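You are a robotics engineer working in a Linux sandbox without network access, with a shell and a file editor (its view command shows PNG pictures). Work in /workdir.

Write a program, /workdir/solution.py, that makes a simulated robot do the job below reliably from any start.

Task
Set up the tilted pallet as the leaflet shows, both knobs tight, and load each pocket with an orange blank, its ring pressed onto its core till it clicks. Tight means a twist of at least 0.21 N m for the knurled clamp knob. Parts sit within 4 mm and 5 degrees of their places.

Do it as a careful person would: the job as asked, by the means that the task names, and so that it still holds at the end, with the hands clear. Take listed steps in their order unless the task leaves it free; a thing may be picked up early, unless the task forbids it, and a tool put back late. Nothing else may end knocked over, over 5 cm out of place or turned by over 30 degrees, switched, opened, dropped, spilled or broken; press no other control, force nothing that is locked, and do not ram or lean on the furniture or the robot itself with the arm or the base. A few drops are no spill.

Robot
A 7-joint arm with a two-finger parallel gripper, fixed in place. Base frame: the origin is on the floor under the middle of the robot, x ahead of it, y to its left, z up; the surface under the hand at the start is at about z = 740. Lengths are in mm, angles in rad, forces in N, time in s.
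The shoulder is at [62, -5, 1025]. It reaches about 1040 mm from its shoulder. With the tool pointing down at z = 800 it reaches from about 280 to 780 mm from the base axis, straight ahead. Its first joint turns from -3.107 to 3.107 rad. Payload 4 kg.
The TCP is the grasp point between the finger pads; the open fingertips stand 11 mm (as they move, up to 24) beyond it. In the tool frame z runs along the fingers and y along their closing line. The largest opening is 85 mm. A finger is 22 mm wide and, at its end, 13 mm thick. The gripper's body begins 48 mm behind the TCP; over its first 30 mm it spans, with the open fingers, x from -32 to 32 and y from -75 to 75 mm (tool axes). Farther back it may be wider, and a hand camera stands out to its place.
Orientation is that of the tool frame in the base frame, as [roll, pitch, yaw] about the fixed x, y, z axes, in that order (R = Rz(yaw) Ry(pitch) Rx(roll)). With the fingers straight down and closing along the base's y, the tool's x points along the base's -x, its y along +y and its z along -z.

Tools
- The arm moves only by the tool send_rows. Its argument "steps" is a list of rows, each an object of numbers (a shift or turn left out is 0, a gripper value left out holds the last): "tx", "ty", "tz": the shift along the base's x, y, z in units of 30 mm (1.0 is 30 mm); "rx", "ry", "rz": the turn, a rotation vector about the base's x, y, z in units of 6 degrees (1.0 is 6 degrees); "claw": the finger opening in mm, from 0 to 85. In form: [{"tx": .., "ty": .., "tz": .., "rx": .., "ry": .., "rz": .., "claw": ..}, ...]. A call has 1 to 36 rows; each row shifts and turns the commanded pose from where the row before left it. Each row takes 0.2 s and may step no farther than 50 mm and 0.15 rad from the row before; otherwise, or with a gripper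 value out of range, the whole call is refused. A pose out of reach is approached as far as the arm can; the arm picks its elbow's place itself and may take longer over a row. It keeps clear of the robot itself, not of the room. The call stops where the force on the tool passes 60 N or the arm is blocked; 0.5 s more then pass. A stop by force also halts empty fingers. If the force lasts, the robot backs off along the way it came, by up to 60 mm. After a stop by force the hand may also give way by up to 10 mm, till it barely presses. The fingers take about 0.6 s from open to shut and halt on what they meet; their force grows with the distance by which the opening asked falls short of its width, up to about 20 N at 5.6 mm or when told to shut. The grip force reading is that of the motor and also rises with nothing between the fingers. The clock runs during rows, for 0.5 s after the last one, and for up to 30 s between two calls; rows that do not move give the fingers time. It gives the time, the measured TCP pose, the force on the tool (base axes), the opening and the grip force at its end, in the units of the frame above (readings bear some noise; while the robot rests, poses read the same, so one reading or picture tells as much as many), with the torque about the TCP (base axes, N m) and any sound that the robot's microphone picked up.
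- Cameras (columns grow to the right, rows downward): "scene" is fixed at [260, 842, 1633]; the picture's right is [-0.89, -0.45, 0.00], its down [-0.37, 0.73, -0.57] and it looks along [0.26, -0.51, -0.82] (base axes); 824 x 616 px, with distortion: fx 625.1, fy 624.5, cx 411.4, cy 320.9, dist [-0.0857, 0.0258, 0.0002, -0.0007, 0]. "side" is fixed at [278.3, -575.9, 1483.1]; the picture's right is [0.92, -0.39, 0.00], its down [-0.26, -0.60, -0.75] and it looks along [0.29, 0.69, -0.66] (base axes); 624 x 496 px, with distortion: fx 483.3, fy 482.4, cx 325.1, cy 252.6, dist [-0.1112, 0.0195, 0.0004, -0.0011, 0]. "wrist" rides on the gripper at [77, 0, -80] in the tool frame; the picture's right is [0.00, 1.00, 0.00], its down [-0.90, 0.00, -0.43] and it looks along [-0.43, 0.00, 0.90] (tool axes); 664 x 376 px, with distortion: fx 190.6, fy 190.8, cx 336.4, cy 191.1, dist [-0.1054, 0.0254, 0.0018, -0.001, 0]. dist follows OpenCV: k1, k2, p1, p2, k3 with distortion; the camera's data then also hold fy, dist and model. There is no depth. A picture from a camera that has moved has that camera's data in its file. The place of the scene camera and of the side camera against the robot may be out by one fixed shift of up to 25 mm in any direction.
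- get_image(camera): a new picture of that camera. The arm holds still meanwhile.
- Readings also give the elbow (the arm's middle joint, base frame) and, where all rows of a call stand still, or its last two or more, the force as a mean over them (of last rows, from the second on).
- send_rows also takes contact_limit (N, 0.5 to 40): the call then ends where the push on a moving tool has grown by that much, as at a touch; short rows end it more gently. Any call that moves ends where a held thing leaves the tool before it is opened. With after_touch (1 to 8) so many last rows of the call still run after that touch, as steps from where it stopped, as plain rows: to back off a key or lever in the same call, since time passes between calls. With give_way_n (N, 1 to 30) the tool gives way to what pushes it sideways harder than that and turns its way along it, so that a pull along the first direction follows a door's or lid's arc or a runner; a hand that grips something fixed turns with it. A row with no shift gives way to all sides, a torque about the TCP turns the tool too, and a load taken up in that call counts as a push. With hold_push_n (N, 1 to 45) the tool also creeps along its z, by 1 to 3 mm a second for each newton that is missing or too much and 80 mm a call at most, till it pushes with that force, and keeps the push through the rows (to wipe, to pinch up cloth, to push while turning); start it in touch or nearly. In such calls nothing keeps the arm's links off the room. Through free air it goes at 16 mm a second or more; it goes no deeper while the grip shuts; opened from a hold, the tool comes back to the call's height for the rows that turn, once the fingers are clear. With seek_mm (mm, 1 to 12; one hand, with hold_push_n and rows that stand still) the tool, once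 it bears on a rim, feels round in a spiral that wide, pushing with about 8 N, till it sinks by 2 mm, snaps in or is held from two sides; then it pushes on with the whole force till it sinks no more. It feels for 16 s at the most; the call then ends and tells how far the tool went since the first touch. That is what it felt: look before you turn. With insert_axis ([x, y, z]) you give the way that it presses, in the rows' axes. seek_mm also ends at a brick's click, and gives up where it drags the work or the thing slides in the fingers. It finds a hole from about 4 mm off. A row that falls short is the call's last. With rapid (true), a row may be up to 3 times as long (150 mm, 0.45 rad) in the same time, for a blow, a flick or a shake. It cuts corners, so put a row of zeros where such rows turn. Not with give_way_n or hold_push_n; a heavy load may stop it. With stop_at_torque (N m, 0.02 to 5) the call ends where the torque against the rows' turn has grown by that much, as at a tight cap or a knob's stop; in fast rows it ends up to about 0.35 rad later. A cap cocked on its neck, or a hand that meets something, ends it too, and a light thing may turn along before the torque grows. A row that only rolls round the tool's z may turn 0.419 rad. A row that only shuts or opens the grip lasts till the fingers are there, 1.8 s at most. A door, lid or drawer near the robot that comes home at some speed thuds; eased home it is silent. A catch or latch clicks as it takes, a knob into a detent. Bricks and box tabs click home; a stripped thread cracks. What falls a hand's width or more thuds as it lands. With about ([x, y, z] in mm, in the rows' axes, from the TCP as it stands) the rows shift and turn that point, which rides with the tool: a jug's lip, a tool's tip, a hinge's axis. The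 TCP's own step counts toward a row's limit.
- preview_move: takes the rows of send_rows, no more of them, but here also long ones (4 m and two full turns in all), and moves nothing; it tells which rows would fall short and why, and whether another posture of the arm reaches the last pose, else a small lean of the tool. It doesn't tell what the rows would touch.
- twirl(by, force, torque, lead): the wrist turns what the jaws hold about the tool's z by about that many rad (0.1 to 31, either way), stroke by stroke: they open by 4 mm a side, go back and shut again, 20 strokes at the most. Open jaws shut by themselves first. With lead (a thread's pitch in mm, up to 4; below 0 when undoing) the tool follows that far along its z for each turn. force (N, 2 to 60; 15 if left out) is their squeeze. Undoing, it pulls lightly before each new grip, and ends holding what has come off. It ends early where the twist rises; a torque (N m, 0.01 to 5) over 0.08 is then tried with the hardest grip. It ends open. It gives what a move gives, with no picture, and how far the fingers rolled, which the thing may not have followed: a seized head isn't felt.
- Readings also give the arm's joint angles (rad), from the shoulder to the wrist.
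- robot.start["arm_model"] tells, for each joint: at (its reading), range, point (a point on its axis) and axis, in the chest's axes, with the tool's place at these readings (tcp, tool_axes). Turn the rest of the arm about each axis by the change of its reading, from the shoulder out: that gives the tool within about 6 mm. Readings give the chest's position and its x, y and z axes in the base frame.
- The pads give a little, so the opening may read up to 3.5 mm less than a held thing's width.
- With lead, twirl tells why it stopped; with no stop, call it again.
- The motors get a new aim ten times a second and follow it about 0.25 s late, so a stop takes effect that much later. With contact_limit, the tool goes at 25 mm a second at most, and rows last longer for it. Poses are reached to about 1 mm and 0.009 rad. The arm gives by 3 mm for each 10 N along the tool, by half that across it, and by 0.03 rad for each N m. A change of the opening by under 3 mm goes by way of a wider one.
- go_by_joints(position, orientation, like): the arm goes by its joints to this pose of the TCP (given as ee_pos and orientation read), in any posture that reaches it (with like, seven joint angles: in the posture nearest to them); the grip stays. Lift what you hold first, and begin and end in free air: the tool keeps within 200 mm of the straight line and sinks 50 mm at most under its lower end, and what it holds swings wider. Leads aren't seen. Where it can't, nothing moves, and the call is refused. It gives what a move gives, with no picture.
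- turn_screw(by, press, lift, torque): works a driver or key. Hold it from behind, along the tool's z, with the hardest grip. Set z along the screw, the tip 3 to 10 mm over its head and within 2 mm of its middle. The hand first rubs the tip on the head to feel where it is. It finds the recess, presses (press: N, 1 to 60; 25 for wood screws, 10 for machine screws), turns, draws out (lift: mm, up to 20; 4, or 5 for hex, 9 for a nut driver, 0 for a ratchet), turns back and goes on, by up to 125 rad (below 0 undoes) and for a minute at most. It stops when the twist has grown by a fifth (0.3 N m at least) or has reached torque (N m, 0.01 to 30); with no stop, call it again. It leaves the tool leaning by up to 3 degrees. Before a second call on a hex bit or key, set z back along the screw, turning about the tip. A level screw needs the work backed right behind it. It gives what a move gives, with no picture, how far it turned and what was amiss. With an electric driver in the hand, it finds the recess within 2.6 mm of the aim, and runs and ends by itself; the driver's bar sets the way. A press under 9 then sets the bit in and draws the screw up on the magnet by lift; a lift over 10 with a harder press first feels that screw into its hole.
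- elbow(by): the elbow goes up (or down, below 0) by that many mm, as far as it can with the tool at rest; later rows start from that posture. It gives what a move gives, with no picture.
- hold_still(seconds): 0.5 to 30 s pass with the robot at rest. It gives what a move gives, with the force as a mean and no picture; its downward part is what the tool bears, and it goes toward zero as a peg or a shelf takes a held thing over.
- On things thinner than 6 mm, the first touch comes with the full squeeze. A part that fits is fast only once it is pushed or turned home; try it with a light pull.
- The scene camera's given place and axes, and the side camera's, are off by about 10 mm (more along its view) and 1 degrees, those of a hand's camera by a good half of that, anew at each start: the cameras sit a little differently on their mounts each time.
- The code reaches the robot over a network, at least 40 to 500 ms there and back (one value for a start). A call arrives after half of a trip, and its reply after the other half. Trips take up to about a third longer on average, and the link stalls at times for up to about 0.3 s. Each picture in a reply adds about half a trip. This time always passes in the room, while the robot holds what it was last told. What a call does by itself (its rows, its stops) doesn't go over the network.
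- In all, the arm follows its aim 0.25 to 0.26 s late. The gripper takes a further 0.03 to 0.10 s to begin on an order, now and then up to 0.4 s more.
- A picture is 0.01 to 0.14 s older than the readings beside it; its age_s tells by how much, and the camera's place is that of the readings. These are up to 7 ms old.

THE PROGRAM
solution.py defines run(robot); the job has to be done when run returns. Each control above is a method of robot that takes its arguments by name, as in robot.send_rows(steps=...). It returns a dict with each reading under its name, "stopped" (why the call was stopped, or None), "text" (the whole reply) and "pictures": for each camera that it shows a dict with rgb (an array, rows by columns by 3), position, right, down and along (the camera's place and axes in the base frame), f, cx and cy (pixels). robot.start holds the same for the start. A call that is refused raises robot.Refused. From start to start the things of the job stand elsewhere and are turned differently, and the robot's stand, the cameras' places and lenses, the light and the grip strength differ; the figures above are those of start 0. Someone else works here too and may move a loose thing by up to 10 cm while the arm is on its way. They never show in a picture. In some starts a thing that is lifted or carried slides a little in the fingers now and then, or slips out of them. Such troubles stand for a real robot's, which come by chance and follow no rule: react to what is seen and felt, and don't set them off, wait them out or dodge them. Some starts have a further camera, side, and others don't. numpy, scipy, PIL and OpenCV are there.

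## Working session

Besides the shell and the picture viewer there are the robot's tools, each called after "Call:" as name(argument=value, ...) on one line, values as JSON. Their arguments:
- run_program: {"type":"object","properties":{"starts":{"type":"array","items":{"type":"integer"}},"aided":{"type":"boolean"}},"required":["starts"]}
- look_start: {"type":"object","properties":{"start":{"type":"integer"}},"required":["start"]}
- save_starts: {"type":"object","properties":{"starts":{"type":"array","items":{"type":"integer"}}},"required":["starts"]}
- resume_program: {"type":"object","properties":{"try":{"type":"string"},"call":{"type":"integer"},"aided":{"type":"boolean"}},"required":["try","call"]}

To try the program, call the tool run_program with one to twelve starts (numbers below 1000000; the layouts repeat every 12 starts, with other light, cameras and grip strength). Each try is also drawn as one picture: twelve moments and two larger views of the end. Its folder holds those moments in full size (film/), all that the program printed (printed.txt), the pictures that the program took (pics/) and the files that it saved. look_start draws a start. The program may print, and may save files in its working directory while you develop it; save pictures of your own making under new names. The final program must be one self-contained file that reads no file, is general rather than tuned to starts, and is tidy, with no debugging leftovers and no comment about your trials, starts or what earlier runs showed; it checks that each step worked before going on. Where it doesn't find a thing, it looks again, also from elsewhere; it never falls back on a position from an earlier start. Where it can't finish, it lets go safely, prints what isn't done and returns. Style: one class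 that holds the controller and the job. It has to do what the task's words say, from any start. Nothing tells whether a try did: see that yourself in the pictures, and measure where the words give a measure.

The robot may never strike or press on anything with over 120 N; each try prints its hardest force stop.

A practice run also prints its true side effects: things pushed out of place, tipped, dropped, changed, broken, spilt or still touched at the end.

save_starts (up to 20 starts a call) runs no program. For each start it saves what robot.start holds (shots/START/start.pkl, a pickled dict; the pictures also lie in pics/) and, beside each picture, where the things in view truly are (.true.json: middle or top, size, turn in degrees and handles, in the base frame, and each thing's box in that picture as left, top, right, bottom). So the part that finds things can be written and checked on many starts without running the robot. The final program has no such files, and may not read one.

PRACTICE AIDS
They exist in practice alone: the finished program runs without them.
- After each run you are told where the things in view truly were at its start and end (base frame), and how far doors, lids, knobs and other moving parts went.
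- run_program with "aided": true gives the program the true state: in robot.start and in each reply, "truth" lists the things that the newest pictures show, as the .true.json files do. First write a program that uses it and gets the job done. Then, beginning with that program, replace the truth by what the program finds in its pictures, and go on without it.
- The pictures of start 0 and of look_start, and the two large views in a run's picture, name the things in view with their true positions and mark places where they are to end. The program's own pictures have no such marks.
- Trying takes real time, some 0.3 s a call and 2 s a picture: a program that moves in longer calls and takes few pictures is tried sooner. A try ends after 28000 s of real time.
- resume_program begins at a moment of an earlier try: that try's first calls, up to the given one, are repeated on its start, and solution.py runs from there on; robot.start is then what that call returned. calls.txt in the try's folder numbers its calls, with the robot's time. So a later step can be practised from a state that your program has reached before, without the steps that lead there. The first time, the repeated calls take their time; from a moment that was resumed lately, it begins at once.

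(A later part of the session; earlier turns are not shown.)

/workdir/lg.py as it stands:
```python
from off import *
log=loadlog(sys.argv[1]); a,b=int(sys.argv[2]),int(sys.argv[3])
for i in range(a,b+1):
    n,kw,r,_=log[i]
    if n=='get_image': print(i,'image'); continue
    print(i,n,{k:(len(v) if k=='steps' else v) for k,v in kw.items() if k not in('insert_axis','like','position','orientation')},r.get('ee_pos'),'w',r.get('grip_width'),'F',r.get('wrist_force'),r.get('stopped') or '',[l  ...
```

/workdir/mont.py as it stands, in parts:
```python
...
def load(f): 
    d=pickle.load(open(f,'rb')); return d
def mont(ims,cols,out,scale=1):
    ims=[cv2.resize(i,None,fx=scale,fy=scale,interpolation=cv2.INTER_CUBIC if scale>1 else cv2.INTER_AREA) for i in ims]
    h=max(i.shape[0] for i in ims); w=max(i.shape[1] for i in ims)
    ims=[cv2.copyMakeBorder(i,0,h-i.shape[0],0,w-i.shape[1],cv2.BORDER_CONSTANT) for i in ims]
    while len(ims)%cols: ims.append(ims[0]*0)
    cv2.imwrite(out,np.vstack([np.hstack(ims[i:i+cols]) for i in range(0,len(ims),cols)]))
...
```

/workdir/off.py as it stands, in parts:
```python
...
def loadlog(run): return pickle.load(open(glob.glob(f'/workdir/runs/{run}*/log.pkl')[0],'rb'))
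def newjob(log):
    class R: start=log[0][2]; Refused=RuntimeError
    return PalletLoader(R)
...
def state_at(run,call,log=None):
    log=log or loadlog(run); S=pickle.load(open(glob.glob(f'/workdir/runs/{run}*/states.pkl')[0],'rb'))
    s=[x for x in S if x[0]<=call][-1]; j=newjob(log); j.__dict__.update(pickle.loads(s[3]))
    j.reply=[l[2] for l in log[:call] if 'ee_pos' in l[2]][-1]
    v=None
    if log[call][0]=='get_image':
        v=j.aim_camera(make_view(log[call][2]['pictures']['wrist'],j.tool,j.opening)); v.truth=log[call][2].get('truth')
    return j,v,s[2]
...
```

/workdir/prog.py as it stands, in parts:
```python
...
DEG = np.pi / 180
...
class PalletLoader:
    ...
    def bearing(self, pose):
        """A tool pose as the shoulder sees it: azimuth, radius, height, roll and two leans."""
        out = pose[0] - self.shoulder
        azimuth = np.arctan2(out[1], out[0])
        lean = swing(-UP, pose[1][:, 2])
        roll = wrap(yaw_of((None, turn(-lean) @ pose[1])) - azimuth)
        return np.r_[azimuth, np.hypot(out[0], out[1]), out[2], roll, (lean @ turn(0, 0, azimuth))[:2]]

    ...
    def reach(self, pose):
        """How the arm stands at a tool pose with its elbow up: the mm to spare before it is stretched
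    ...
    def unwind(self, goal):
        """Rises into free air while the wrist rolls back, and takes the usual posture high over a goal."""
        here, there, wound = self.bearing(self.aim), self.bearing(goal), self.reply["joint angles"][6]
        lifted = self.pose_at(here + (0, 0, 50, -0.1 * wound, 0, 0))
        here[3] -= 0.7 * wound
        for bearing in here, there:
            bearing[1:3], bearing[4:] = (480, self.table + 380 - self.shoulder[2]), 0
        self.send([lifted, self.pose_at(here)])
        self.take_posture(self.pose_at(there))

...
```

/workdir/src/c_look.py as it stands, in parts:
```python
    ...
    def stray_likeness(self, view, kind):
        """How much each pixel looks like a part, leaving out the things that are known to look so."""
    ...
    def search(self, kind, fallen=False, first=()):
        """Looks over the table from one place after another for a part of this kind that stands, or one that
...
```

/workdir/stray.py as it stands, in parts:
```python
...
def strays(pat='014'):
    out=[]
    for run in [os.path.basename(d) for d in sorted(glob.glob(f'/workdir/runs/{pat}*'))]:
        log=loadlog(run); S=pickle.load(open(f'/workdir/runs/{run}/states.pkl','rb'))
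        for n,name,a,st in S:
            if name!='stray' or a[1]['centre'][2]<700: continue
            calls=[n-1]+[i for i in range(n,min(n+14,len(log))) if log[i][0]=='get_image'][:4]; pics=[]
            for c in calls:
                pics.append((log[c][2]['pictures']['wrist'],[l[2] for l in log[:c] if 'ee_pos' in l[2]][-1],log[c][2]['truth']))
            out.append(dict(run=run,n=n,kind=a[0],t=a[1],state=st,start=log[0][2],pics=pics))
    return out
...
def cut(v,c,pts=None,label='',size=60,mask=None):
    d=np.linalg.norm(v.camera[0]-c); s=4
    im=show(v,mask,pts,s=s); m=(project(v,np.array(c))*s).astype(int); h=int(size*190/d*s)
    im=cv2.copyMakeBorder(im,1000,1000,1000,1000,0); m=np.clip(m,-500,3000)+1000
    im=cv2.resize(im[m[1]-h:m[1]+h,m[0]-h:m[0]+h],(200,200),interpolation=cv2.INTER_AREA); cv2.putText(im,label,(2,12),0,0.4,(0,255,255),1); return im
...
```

```bash
cd /workdir && cat > an2.py <<'E'
import sys,glob,re
for d in sorted(glob.glob(f'/workdir/runs/{sys.argv[1]}*')):
    print('####',d.split('/')[-1]); L=open(d+'/trace.txt').read().split('\n')
    for l in L:
        if re.search(r"search .* True|recover|set_down|survey|check_hold|find_seated .* -> \[|insert .* True|contact_limit.*(force on the tool c|snap)|see_again .* -> [a-z]+\[|take .*ready True",l) and '-> False' not in l: continue
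        l=re.sub(r'\s+',' ',l).replace('orange cored blank','C').replace('knurled clamp knob','K').replace('orange blank ring','R').replace('brass spacer','S')
        print(re.sub(r'near \[.*?\]','',l)[:int(sys.argv[2]) if len(sys.argv)>2 else 130])
E
for s in 26 32 27; do python3 an2.py 016_start$s; done
```

```text
#### 016_start26
== fit ('spacer', 0) t 43.1
DROP 28 spacer tilt at [641.5 -43.6 807.7] local [243.3 95. -2.5]
 truth S [580.0, -40.0, 749.0] tilt 90 err [-0.5 -0.6 0.1]
 #31 examine spacer -> spacer[587.4 -41.3 748.9]  tilt 88 sc 0.94
== fit ('spacer', 1) t 151.2
NOFIT there is no way to grip the spacer

#### 016_start32
== fit ('spacer', 0) t 39.7
DROP 28 spacer tilt at [628.8 125.9 822.7] local [-225.9 87. 14.9]
 truth S [597.0, 120.0, 752.0] tilt 180 err [ 0.3 0.3 -3.9]
 #31 examine spacer -> spacer[597.3 120.3 740.1]  tilt 0 sc 1.17
== fit ('spacer', 1) t 134.1
NOFIT there is no way to grip the spacer

#### 016_start27
== fit ('spacer', 0) t 39.0
DROP 29 spacer tilt at [252.8 551. 810.5] local [-260.7 -21.6 36.1]
 truth S [231.0, 486.0, 749.0] tilt 90 err [-0.5 0.1 0.2]
 #32 examine spacer -> spacer[232.9 493.7 749. ]  tilt 88 sc 1.25
 #41 take spacer[232.9 493.7 749. ] -> True lean 4 roll 2 w 18.0 tilt 88 ready False
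 truth S [208.0, 409.0, 749.0] tilt 90 err [-0.1 -0. 0.6]
 #54 examine spacer -> spacer[200.3 411.5 748.9]  tilt 85 sc 1.16
 #63 take spacer[200.3 411.5 748.9] -> True lean 45 roll 93 w 18.0 tilt 85 ready False
 truth S [209.0, 409.0, 748.0] tilt 180 err [-0.4 -0.4 0.1]
 #73 examine spacer -> spacer[208.6 408.6 740.1]  tilt 0 sc 1.12
== fit ('spacer', 1) t 228.2
DROP 100 spacer 1.0 at [331.7 557.2 814.1] local [-209.2 36.9 21.6]
 truth S [330.0, 557.0, 748.0] tilt 0 err [-0.7 -0. 0.1]
 #103 examine spacer -> spacer[329.3 557. 740.1]  tilt 0 sc 0.91
== fit ('plate', 0) t 294.9
== fit ('knob', 0) t 325.3
DROP 153 knob tilt at [442.3 439.5 855.5] local [-47.8 44.5 62.6]
 truth K [431.0, 252.0, 750.0] tilt 0 err None
 #156 examine knob -> None  sc 0.30
 truth K [431.0, 252.0, 750.0] tilt 0 err None
 #166 examine knob -> None  sc 0.30
 truth R [533.0, 30.0, 756.0] tilt 0 err None
 #182 examine knob -> None  sc 0.30
 truth R [533.0, 30.0, 756.0] tilt 0 err None
 #190 examine knob -> None  sc 0.30
 truth C [453.0, 111.0, 766.0] tilt 0 err None
 #198 examine knob -> None  sc 0.30
 truth C [453.0, 111.0, 766.0] tilt 0 err None
 #208 examine knob -> None  sc 0.30
 truth K [431.0, 252.0, 750.0] tilt 0 err None
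 #216 examine knob -> None  sc 0.30
 truth K [431.0, 252.0, 750.0] tilt 0 err None
 #226 examine knob -> None  sc 0.30
 #154 search knob -> False 
 #256 twirl [] [-122.1 32.7 51.8] w 44.5 None ['fingers rolled: 6.004']
 #256 tighten [390.9 493.7 810.6] -> True 
== fit ('knob', 1) t 653.8
 #260 search knob -> False 
 truth C [453.0, 111.0, 766.0] tilt 0 err None
 #280 examine knob -> None  sc 0.30
 truth R [771.0, 62.0, 756.0] tilt 0 err None
 #288 examine knob -> None  sc 0.30
 truth R [533.0, 30.0, 756.0] tilt 0 err None
 #301 examine knob -> None  sc 0.30
 truth C [453.0, 111.0, 766.0] tilt 0 err None
 #309 examine knob -> None  sc 0.30
 truth C [453.0, 111.0, 766.0] tilt 0 err None
 #317 examine knob -> None  sc 0.30
 truth C [453.0, 111.0, 766.0] tilt 0 err None
 #327 examine knob -> None  sc 0.30
 truth pocket plate [453.0, 382.0, 810.0] tilt 17 err None
 #337 examine knob -> None  sc 0.30
 truth C [453.0, 111.0, 766.0] tilt 0 err None
 #345 examine knob -> None  sc 0.30
 #278 search knob -> False 
NOFIT no knob was found
== fit ('core', 0) t 946.7
DROP 370 core tilt at [703.9 164.9 816.8] local [331.3 24.3 28.3]
 truth C [847.0, 163.0, 768.0] tilt 90 err [ 0. 0.3 -0.4]
 #373 examine core -> core[869.3 176.6 769.3]  tilt 94 sc 0.68
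 #382 take core[869.3 176.6 769.3] -> True lean 50 roll 19 w 54.9 tilt 94 ready False
 truth C [269.0, 573.0, 766.0] tilt 0 err [-0.5 -0.8 0.1]
 #393 examine core -> core[268.5 572.2 740.1]  tilt 0 sc 0.90
 #410 insert [446.2 445.8 792.1] -> False at [-2.5 -2.8 18.1]
 #425 insert [446.2 445.8 792.1] -> False at [14.5 -5.1 18.9]
 truth C [190.0, 453.0, 766.0] tilt 0 err [-0.6 -0.7 0.1]
 #445 examine core -> core[189.4 452.3 740.1]  tilt 0 sc 0.86
 #462 insert [446.2 445.8 792.1] -> False at [-2.3 5.7 17.2]
 #477 insert [446.2 445.8 792.1] -> False at [ 2.6 5.8 18.5]
 truth C [190.0, 454.0, 766.0] tilt 0 err [-0.3 -0.6 0.1]
 #496 examine core -> core[189.7 453.4 740.1]  tilt 0 sc 0.88
 #513 insert [446.2 445.8 792.1] -> False at [-4.1 -1.3 17.3]
 #524 insert [446.2 445.8 792.1] -> False at [ 1.3 10.9 18.2]
 truth C [189.0, 454.0, 766.0] tilt 0 err [-0.2 -1. 0.1]
 #544 examine core -> core[188.8 453. 740.1]  tilt 0 sc 0.89
 #561 insert [446.2 445.8 792.1] -> False at [12.1 -3.3 17.5]
 #572 insert [446.2 445.8 792.1] -> False at [-6. -5.3 18.9]
 truth C [189.0, 452.0, 766.0] tilt 0 err [-0.4 -0.4 0.1]
 #591 examine core -> core[188.6 451.6 740.1]  tilt 0 sc 0.88
NOFIT a core wouldn't go into its place
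== fit ('core', 1) t 1772.5
DROP 608 core 0.6 at [240.1 452.7 809.1] local [-200.1 -97. 57.9]
 truth C [223.0, 459.0, 766.0] tilt 0 err [-0.5 -1. 0.1]
 #617 examine core -> core[222.5 458. 740.1]  tilt 0 sc 0.90
== fit ('ring', 1) t 1864.4
DROP 645 ring 0.6 at [547.3 129. 812.8] local [ 246. -107. 64.9]
 truth R [556.0, 20.0, 756.0] tilt 180 err [ 0.2 -0.7 0.6]
 #648 examine ring -> ring[556.4 19.6 772.6]  tilt 179 sc 0.95
 #657 take ring[556.4 19.6 772.6] -> True lean 45 roll 46 w 54.7 tilt 179 ready False
 truth R [700.0, -80.0, 756.0] tilt 180 err [-0.2 0.2 0.9]
 #669 examine ring -> ring[699.4 -79.5 772.9]  tilt 178 sc 0.88
 #678 take ring[699.4 -79.5 772.9] -> True lean 26 roll -85 w 55.3 tilt 178 ready False
 truth R [191.0, 456.0, 768.0] tilt 90 err [-0.3 -0.5 -0.8]
 #688 examine ring -> ring[175.4 460. 767.1]  tilt 89 sc 0.91
 #697 take ring[175.4 460. 767.1] -> True lean 45 roll 91 w 54.5 tilt 89 ready False
 truth R [188.0, 452.0, 756.0] tilt 0 err [-0. -0.3 0.1]
 #708 examine ring -> ring[188. 451.7 740.1]  tilt 0 sc 0.98
```

```bash
cd /workdir && for s in 25 29 30 31 33; do python3 an2.py 016_start$s 105 | grep -v "twirl\|tighten\|^==" | awk '/truth/{t=$0; next} /examine/{sub(/ truth/,"",t); print $1,$3,t," | ",$(NF-2),$NF; next} {print}' | sed 's/\[[ 0-9.-]*\] -> True//; s/ready False//' | cut -c1-110; done
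```

```text
#### 016_start25
DROP 27 spacer tilt at [364.4 498.5 840.9] local [-94.4 74.6 38.4]
#30 spacer  S [250.0, 441.0, 772.0] tilt 106 err [-0.7 -0.2 0.3]  |  69 1.32
 #39 take spacer lean 4 roll -42 w 16.9 tilt 69 
 #47 send_rows [] [ 546.6 -153.9 64. ] w 0.0 stopped in row 36: the held thing left the too []
 #47 go [ 659.3 -114.8 799. ] -> False 
#51 spacer  R [437.0, 68.0, 756.0] tilt 0 err [-58.1 -92. 2.4]  |  47 0.57
 #60 take spacer[373.7 -21.5 752.9] -> False lean 36 roll -21 w 31.9 tilt 47 
#70 spacer  C [558.0, -50.0, 766.0] tilt 0 err None  |  None 0.30
#78 spacer  S [678.0, -20.0, 749.0] tilt 90 err [-0.5 -0.1 0.4]  |  85 0.74
 #87 take spacer lean 5 roll -24 w 16.5 tilt 85 
#95 spacer  S [661.0, -106.0, 749.0] tilt 90 err [-0.3 0.6 -0.2]  |  89 1.27
 #104 take spacer lean 50 roll 1 w 18.1 tilt 89 
#113 spacer  S [660.0, -106.0, 748.0] tilt 180 err [ 0.3 0.2 -0.1]  |  0 1.14
DROP 162 plate 0.5 at [210.4 540.8 831.8] local [-233.3 -3.5 53.3]
DROP 184 knob 0.4 at [280.8 237. 808.7] local [ 31.3 -168. 80.3]
#187 knob  K [282.0, 228.0, 750.0] tilt 0 err [-0.1 1. -0.1]  |  0 1.01
DROP 243 core tilt at [684. -6.4 821.2] local [488.6 -56.4 58.6]
#252 core  C [700.0, -2.0, 766.0] tilt 0 err [-0.5 0.7 -0.1]  |  0 0.93
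 #281 send_rows [] [152.5 39. 127.6] w 50.5 None ['heard: thud']
DROP 282 core 0.6 at [516.1 262. 853.2] local [180. 21. 68.]
#285 core  C [701.0, 48.0, 766.0] tilt 0 err None  |  None 0.30
 #283 search core -> False 
DROP 343 ring tilt at [723.9 226.4 811.4] local [352.2 124.8 -8.1]
#346 ring  R [701.0, 215.0, 768.0] tilt 90 err [ 0.2 0.2 -1.2]  |  90 0.90
 #355 take ring lean 50 roll 0 w 55.0 tilt 90 
 #362 send_rows [] [329.9 104.3 33.9] w 0.0 stopped in row 8: the held thing left the tool []
 #362 go [655.1 249.6 790.9] -> False 
#366 ring  R [778.0, 247.0, 756.0] tilt 0 err [-0.3 0. -0.1]  |  0 0.80
DROP 397 ring 0.6 at [556.8 138. 810.5] local [296.5 -47.9 44.7]
#400 ring  R [590.0, 143.0, 756.0] tilt 0 err [ 0.5 0.4 -0.1]  |  0 0.97

#### 016_start29
DROP 29 spacer tilt at [118.6 586. 803.9] local [-230.5 -42.7 35.9]
#32 spacer  S [119.0, 613.0, 748.0] tilt 0 err [-0.4 -0.7 0.2]  |  0 0.99
DROP 95 knob 0.4 at [ 79.6 421.4 809.6] local [-141.8 -178.6 84. ]
#98 knob  K [78.0, 416.0, 750.0] tilt 0 err [-0.4 -0.6 0.2]  |  0 1.05
 #108 take knob[ 77.5 415.8 740.2] -> False lean 0 roll 2 w 43.7 tilt 0 ready True
 #133 see_again knob[ 77.5 415.8 740.2] -> None 
DROP 162 core tilt at [597.1 292.8 822.2] local [315.3 87.5 14.6]
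#165 core  C [593.0, 382.0, 767.0] tilt 90 err [-0.1 -0.2 0.7]  |  93 0.97
 #174 take core lean 5 roll 57 w 52.0 tilt 93 
#184 core  C [496.0, 242.0, 768.0] tilt 90 err [ 0.4 -0.4 -0.5]  |  92 0.99
 #193 take core lean 36 roll -4 w 55.0 tilt 92 
#209 core  C [60.0, 573.0, 766.0] tilt 0 err [-0.7 -0.3 0.2]  |  0 0.86
DROP 238 core 0.6 at [506.4 170.4 809.4] local [337.6 -60.2 47.1]
#245 core  C [523.0, 155.0, 766.0] tilt 0 err [-0. -0.4 0.2]  |  0 0.87
DROP 280 ring tilt at [642.6 159.8 810.2] local [441.5 24.9 21.5]
#283 ring  R [555.0, 135.0, 756.0] tilt 180 err [ 0.1 -0.5 0.6]  |  179 0.93
 #292 take ring lean 26 roll 21 w 54.8 tilt 179 
#304 ring  R [539.0, 156.0, 768.0] tilt 90 err [-0.1 -0.3 -0.4]  |  90 0.90
 #313 take ring lean 50 roll 90 w 55.2 tilt 90 
#324 ring  R [540.0, 157.0, 756.0] tilt 0 err [-0.5 -0.5 0.2]  |  0 0.95
 #352 send_rows [] [148.8 34.4 99.2] w 69.1 None ['heard: thud']
DROP 353 ring 0.6 at [456.1 330.8 855.1] local [188.6 27.8 67.6]
#356 ring  R [468.0, 333.0, 768.0] tilt 90 err [-0.2 0.8 -0.2]  |  90 0.93
 #365 take ring lean 2 roll -81 w 31.7 tilt 90 
#376 ring  R [493.0, 257.0, 768.0] tilt 90 err [ 0. -0.3 -0.6]  |  89 0.91
 #385 take ring lean 26 roll -1 w 54.6 tilt 89 
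#394 ring  R [499.0, 253.0, 756.0] tilt 0 err [-0.1 -0.8 0.2]  |  0 0.98

#### 016_start30
DROP 28 spacer tilt at [ 606.4 -195.4 804.2] local [395.6 60.2 4.4]
#31 spacer  S [578.0, -183.0, 748.0] tilt 180 err [-0.2 0.6 -0.4]  |  0 1.26
 #98 send_rows [] [-138.2 -25. 76.4] w 44.5 None ['heard: thud']
DROP 99 knob 0.4 at [481.3 344. 814. ] local [-143.7 -56.6 51.1]
#102 knob  K [448.0, 295.0, 750.0] tilt 0 err None  |  None 0.30
#110 knob  K [448.0, 295.0, 750.0] tilt 0 err None  |  None 0.30
#122 knob  C [374.0, 42.0, 766.0] tilt 0 err None  |  None 0.30
#130 knob  R [378.0, -45.0, 756.0] tilt 0 err None  |  None 0.30
#140 knob  C [374.0, 42.0, 766.0] tilt 0 err None  |  None 0.30
#148 knob  C [374.0, 42.0, 766.0] tilt 0 err None  |  None 0.30
#160 knob  R [378.0, -45.0, 756.0] tilt 0 err None  |  None 0.30
#168 knob  R [378.0, -45.0, 756.0] tilt 0 err None  |  None 0.30
 #178 send_rows [] [-69.6 247.5 213.1] w 85.1 None ['out of reach, approached as far as the arm can: ']
 #179 send_rows [] [-68.9 249.1 216.5] w 85.1 None ['out of reach, approached as far as the arm can: ']
 #100 search knob -> False 
 #227 see_again knob[701.8 86.8 739.6] -> None 
 #243 see_again knob[701.4 87.1 739.6] -> None 
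 #252 send_rows [] [-68.9 246.3 211.5] w 84.4 None ['out of reach, approached as far as the arm can: ']
 #253 send_rows [] [-68.9 247.5 214.9] w 84.4 None ['out of reach, approached as far as the arm can: ']
 #262 see_again knob[700.7 87.3 739.6] -> None 
 #278 see_again knob[701.3 86.7 739.6] -> None 
 #294 see_again knob[702.7 87.9 739.6] -> None 
 #310 see_again knob[701.7 86.7 739.6] -> None 
 #326 see_again knob[702. 86.6 739.6] -> None 
 #342 see_again knob[702.2 86.6 739.6] -> None 
 #351 send_rows [] [-82.9 237.8 212.7] w 85.2 None ['out of reach, approached as far as the arm can: ']
 #352 send_rows [] [-82.6 239.3 216.3] w 85.2 None ['out of reach, approached as far as the arm can: ']
 #361 see_again knob[700.7 87.4 739.6] -> None 
 #377 see_again knob[701.6 87. 739.6] -> None 
 #393 see_again knob[701.3 86.8 739.6] -> None 
 #409 see_again knob[701. 86.3 739.6] -> None 
NOFIT no knob could be picked up
DROP 418 core tilt at [ 572.2 -334.5 824.1] local [534.8 33.5 33.5]
#421 core  C [616.0, -360.0, 768.0] tilt 90 err [ 0.6 -0.2 -1.1]  |  91 1.02
 #430 take core lean 4 roll 1 w 54.7 tilt 91 
#441 core  C [615.0, -328.0, 768.0] tilt 90 err [-0.1 0.3 -1.1]  |  91 1.05
 #450 take core lean 36 roll 91 w 54.8 tilt 91 
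#464 core  C [618.0, -324.0, 766.0] tilt 0 err [ 0.3 0.4 -0.4]  |  0 0.91
DROP 497 core 0.6 at [561.7 -48.1 808.9] local [248.4 18.8 22.2]
#502 core  C [564.0, -49.0, 766.0] tilt 0 err [ 0.4 0.3 -0.4]  |  0 0.90
DROP 533 ring tilt at [ 652.6 -156.6 807.6] local [356.8 105.3 -6.1]
 #536 send_rows [] [344. 133.5 179.7] w 84.9 None ['out of reach, approached as far as the arm can: ']
#536 ring  R [623.0, -150.0, 768.0] tilt 90 err [ 0.7 0.1 -1. ]  |  90 0.93
 #548 take ring lean 50 roll 1 w 54.5 tilt 90 
#562 ring  R [653.0, -147.0, 756.0] tilt 0 err [-0.1 0.4 -0.4]  |  0 1.00
DROP 594 ring 0.6 at [ 535.2 -153.7 809.4] local [354. -6.2 30.6]
#597 ring  R [551.0, -163.0, 756.0] tilt 0 err [ 0.5 0.4 -0.4]  |  0 0.98

#### 016_start31
DROP 28 spacer tilt at [286.4 535.8 805.3] local [-225.7 -58.9 42.8]
#31 spacer  S [272.0, 500.0, 748.0] tilt 0 err [-0.7 1. -0.2]  |  0 1.06
DROP 61 spacer 1.0 at [537.7 348.7 824.2] local [ 84.4 -10. 47.4]
#64 spacer  S [504.0, 327.0, 771.0] tilt 17 err [-0.8 0.4 0.1]  |  19 1.35
 #90 send_rows ['hold_push_n', 'seek_mm', 'insert_axis'] [115.4 45.3 31.9] w 18.0 stopped in row 4: it sa
DROP 121 knob 0.4 at [286.1 404.9 809.5] local [-133.3 -146.2 74.4]
#124 knob  K [360.0, 395.0, 750.0] tilt 180 err [ 0.2 0.2 -0.2]  |  180 1.01
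 #133 take knob lean 55 roll -55 w 29.4 tilt 180 
#145 knob  K [235.0, 471.0, 755.0] tilt 90 err [-0.8 0.7 -0.4]  |  90 0.86
 #154 take knob lean 36 roll -83 w 29.8 tilt 90 
#168 knob  K [233.0, 475.0, 750.0] tilt 0 err [-0.2 0.4 -0.2]  |  0 1.08
DROP 227 core tilt at [590.7 300.2 819.4] local [156.2 -8.5 41.8]
#230 core  C [693.0, 168.0, 768.0] tilt 90 err [-0. 1.3 -0.7]  |  92 0.94
 #239 take core lean 36 roll 105 w 54.9 tilt 92 
#251 core  C [269.0, 573.0, 766.0] tilt 0 err [-0.4 0.7 -0.2]  |  0 0.90
DROP 284 core 0.6 at [359.9 593.2 809. ] local [-214.2 30.6 18.7]
#287 core  C [456.0, 645.0, 766.0] tilt 180 err [-0.8 0.1 0.2]  |  179 0.81
 #296 take core lean 15 roll -1 w 54.9 tilt 179 
#307 core  C [292.0, 640.0, 766.0] tilt 180 err [-0. 0.2 -0.1]  |  180 0.95
 #316 take core lean 50 roll -51 w 54.4 tilt 180 
#330 core  C [276.0, 609.0, 768.0] tilt 90 err [-0.3 0.8 -1. ]  |  92 1.03
 #339 take core lean 4 roll -1 w 52.0 tilt 92 
#349 core  C [289.0, 610.0, 768.0] tilt 90 err [-0.9 -0. -0.9]  |  92 1.01
 #358 take core lean 50 roll 0 w 54.7 tilt 92 
#372 core  C [280.0, 606.0, 766.0] tilt 0 err [ 0.2 -0.1 -0.2]  |  0 0.86
DROP 404 ring tilt at [609.6 192.7 806.8] local [245.5 -72.1 48.5]
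#407 ring  R [639.0, 202.0, 756.0] tilt 0 err [-0.8 0.6 -0.2]  |  0 0.92
DROP 439 ring 0.6 at [612.6 249.6 827. ] local [207.4 -25.7 55.1]
#442 ring  R [613.0, 231.0, 756.0] tilt 0 err [-0.3 0.9 -0.2]  |  0 0.96

#### 016_start33
DROP 27 spacer tilt at [474.7 408.2 805.8] local [-2.3 30. 15.7]
#30 spacer  S [414.0, 347.0, 772.0] tilt 107 err [-0.7 -0.7 -0.4]  |  70 1.11
 #39 take spacer lean 15 roll -0 w 18.2 tilt 70 
#53 spacer  S [339.0, 288.0, 749.0] tilt 90 err [-0.7 0.6 0.2]  |  85 1.19
 #62 take spacer lean 45 roll -95 w 18.3 tilt 85 
#72 spacer  S [297.0, 323.0, 748.0] tilt 0 err [-0.2 0.7 -0.3]  |  0 1.15
DROP 140 knob 0.4 at [420.8 242.2 808.2] local [ 76.9 -117.9 63.9]
#143 knob  K [487.0, 176.0, 750.0] tilt 180 err [-0.3 0.6 -0.3]  |  180 1.00
 #152 take knob lean 36 roll -22 w 30.1 tilt 180 
#164 knob  K [704.0, -64.0, 755.0] tilt 90 err [-1.3 0.4 -0.3]  |  92 0.74
 #173 take knob lean 36 roll 89 w 29.9 tilt 92 
#182 knob  K [701.0, -68.0, 750.0] tilt 0 err [-0. 1.1 -0.3]  |  0 1.03
 #202 send_rows ['hold_push_n', 'seek_mm', 'insert_axis'] [-121. 32.3 54.7] w 29.6 stopped in row 4: it s
 #218 send_rows ['hold_push_n', 'seek_mm', 'insert_axis'] [122.4 32.3 55.3] w 30.0 stopped in row 4: it s
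DROP 231 core tilt at [752.3 140. 825.1] local [383.6 41.8 32.2]
#240 core  C [781.0, 143.0, 766.0] tilt 0 err None  |  None 0.30
 #232 search core -> False 
DROP 289 core 0.6 at [675.4 279.2 809.6] local [230.9 79.4 4.3]
#298 core  C [674.0, 279.0, 766.0] tilt 0 err [-0.4 0.5 -0.3]  |  0 0.87
DROP 332 ring tilt at [624. 158.1 808.3] local [280. -37.5 39.1]
#335 ring  R [679.0, 177.0, 756.0] tilt 0 err [-0.3 0.2 -0.3]  |  0 0.97
DROP 369 ring 0.6 at [591.4 235.9 826.8] local [202. -1.5 47.3]
#372 ring  R [622.0, 247.0, 756.0] tilt 0 err [-0.1 0.2 -0.3]  |  0 0.96
```

```bash
cd /workdir && python3 lg.py 016_start29 106 135 | cut -c1-190; grep -A12 "#108 take" runs/016_start29/trace.txt | cut -c1-160; python3 - <<'E'
from stray import *
log=loadlog('016_start30'); j=newjob(log)
for c in (176,178,179,251,252,536):
    r=log[c][2]
    if 'joint angles' in r: j.reply=r; b=j.bearing(j.tool); print(c,np.r_[b[0]/DEG,b[1:3],b[3:]/DEG].round(),np.array(j.reach(j.tool)),r['joint angles'],[l[44:] for l in r['text'].split('\n') if 'reach' in l])
ims=[]
for run,n in (('016_start25',285),('016_start33',240),('016_start25',51),('016_start30',102)):
    log=loadlog(run); calls=[i for i in range(n,n+12) if log[i][0]=='get_image'][:4]
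    S=pickle.load(open(f'runs/{run}/states.pkl','rb')); s=[s for s in S if s[0]==n and s[1]=='examine'][0]; near=s[2][1]; print(near)
    j=newjob(log); j.__dict__.update(pickle.loads(s[3]))
    for c in calls:
        v=state_at(run,c,log)[1]; w=j.stray_likeness(v,s[2][0])
        ims.append(cut(v,near,None,f"{c}",80,mask=(w==0).all(-1)))
mont(ims,4,'v/m.png')
E
```

```text
106 send_rows {'steps': 20} [75.7, 413.9, 830.9] w 43.7 F [0.7, 0.3, 0.6]  
107 image
108 send_rows {'steps': 14, 'contact_limit': 6} [76.9, 414.9, 766.2] w 43.7 F [0.4, 0.4, 0.0]  
109 send_rows {'steps': 1} [77.6, 415.8, 767.6] w 43.7 F [-0.7, -0.2, -0.5]  
110 send_rows {'steps': 1} [77.0, 415.3, 767.6] w 0.0 F [-0.1, 0.8, -1.0]  
111 send_rows {'steps': 1} [77.0, 415.3, 767.5] w 43.7 F [0.0, 0.3, -0.5]  
112 send_rows {'steps': 4} [76.0, 412.2, 833.8] w 43.7 F [0.2, -0.9, -0.3]  
113 send_rows {'steps': 16} [437.0, 522.3, 834.2] w 43.7 F [-0.4, -0.6, 0.6]  
114 image
115 send_rows {'steps': 13, 'contact_limit': 6} [437.4, 519.6, 767.0] w 43.7 F [-0.5, -1.0, 0.1]  
116 send_rows {'steps': 1} [437.7, 521.0, 767.3] w 43.7 F [-0.6, -0.4, 1.0]  
117 send_rows {'steps': 1} [437.9, 522.5, 767.9] w 43.7 F [0.6, 0.2, 0.2]  
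118 send_rows {'steps': 1} [438.0, 522.4, 767.7] w 30.0 F [-1.3, 0.5, -0.3]  
119 send_rows {'steps': 4} [437.8, 522.6, 800.8] w 30.0 F [-0.2, 0.1, -0.5]  
120 send_rows {'steps': 15} [237.8, 551.2, 871.0] w 30.0 F [0.1, -0.7, -1.0]  
121 image
122 send_rows {'steps': 3, 'contact_limit': 8} [240.6, 555.5, 849.3] w 30.0 F [-0.4, -0.3, -0.6]  
123 send_rows {'steps': 1} [240.9, 555.5, 850.8] w 30.0 F [0.2, -0.1, -0.6]  
124 send_rows {'steps': 1} [241.0, 556.6, 850.6] w 30.0 F [-0.5, -0.1, -0.9]  
125 send_rows {'steps': 1} [240.7, 555.4, 850.4] w 30.0 F [1.0, 0.2, 0.6]  
126 send_rows {'steps': 10, 'contact_limit': 3.0} [242.1, 556.4, 844.5] w 29.5 F [-0.1, -0.5, -0.2] stopped in row 5: the force on the tool changed by as much as was asked; the commanded pos
127 send_rows {'steps': 4, 'hold_push_n': 6, 'seek_mm': 4} [242.4, 555.7, 844.0] w 29.5 F [-2.6, 9.9, 3.9]  ['the tool went since the first touch: [0.1, -0.7, -0.7]']
128 twirl {'by': 6.0, 'force': 15.0, 'torque': 0.3, 'lead': 1.25} [242.0, 557.3, 842.6] w 44.4 F [-0.3, -0.3, -0.5]  ['fingers rolled: 6.004']
129 send_rows {'steps': 1} [242.0, 557.3, 842.6] w 40.2 F [-0.4, 0.3, -0.4]  
130 send_rows {'steps': 5} [232.9, 548.6, 885.7] w 40.2 F [-0.1, -0.4, 0.0]  
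131 image
132 send_rows {'steps': 27} [78.8, 415.8, 832.0] w 44.2 F [0.0, 0.7, 0.0]  
133 image
134 send_rows {'steps': 12} [256.0, 349.0, 1060.4] w 85.3 F [0.5, 0.3, 0.6]  
135 image
  #108 take knob[ 77.5 415.8 740.2] -> False lean 0 roll 2 w 43.7 tilt 0 ready True
  #114 see_again knob[438.2 521.8 740. ] -> knob[438.3 522.5 740.2] 
  #115 take knob[438.3 522.5 740.2] -> True lean 0 roll -9 w 30.0 tilt 0 ready True
  #121 check_hold -> None [ 0.  -0.2 -0.6  0.  -0.2 -0. ] share 1.00 n 26
     #126 send_rows ['contact_limit'] [-122.2   32.7   55. ] w 29.5 stopped in row 5: the force on the tool change []
  #122 insert [249.6 564.4 810.4] -> True at [0.3 0.1 8.5]
     #128 twirl [] [-122.9   32.6   53. ] w 44.4 None ['fingers rolled: 6.004']
  #128 tighten [249.6 564.4 810.4] -> True 
  #132 find_seated knob -> [249.6 564.4 810.4] [1.3 1.7 0. ] share 0.57 n 23
== fit ('knob', 1) t 313.9
  #133 see_again knob[ 77.5 415.8 740.2] -> None 
  #134 search knob -> True 
  #137 see_again knob[138.3 355.8 740.2] -> knob[138.  355.6 740.2] 
176 [  2. 701.  34.  -0.   0. -25.] [ 71.27 394.73   1.07] [2.707, -0.859, 1.977, 1.007, 0.955, 1.267, -0.445] []
178 [ 22. 716.  34.  -0.  -0. -25.] [ 57.87 408.13   1.11] [3.061, -1.025, 1.634, 0.923, 1.295, 1.459, -0.494] ['an: row 9 (row 9: joint 1 at its end (1 is at the shoulder); short by 31.0 mm and 0.035 rad)']
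179 [ 22. 716.  38.  -0.   0. -25.] [ 55.94 410.06   1.12] [3.065, -1.019, 1.634, 0.911, 1.293, 1.464, -0.485] ['an: row 1 (row 1: joint 1 at its end (1 is at the shoulder); short by 21.0 mm and 0.017 rad)']
252 [ 22. 715.  32.  -0.  -0. -25.] [ 58.02 407.98   1.11] [3.063, -1.042, 1.593, 0.925, 1.339, 1.485, -0.506] ['an: row 9 (row 9: joint 1 at its end (1 is at the shoulder); short by 31.0 mm and 0.052 rad)']
536 [-14. 582. -32.  45.  -3. -16.] [160.78 305.22   0.94] [-0.813, 1.232, -1.906, 1.4, -1.6, -1.801, 3.061] ['an: row 9 (row 9: joint 7 at its end (1 is at the shoulder); short by 11.0 mm and 0.122 rad)']
[693.64  57.69 761.86]
[761.84 153.57 761.68]
[394.62  28.98 747.06]
[298.98 287.75 751.58]
```

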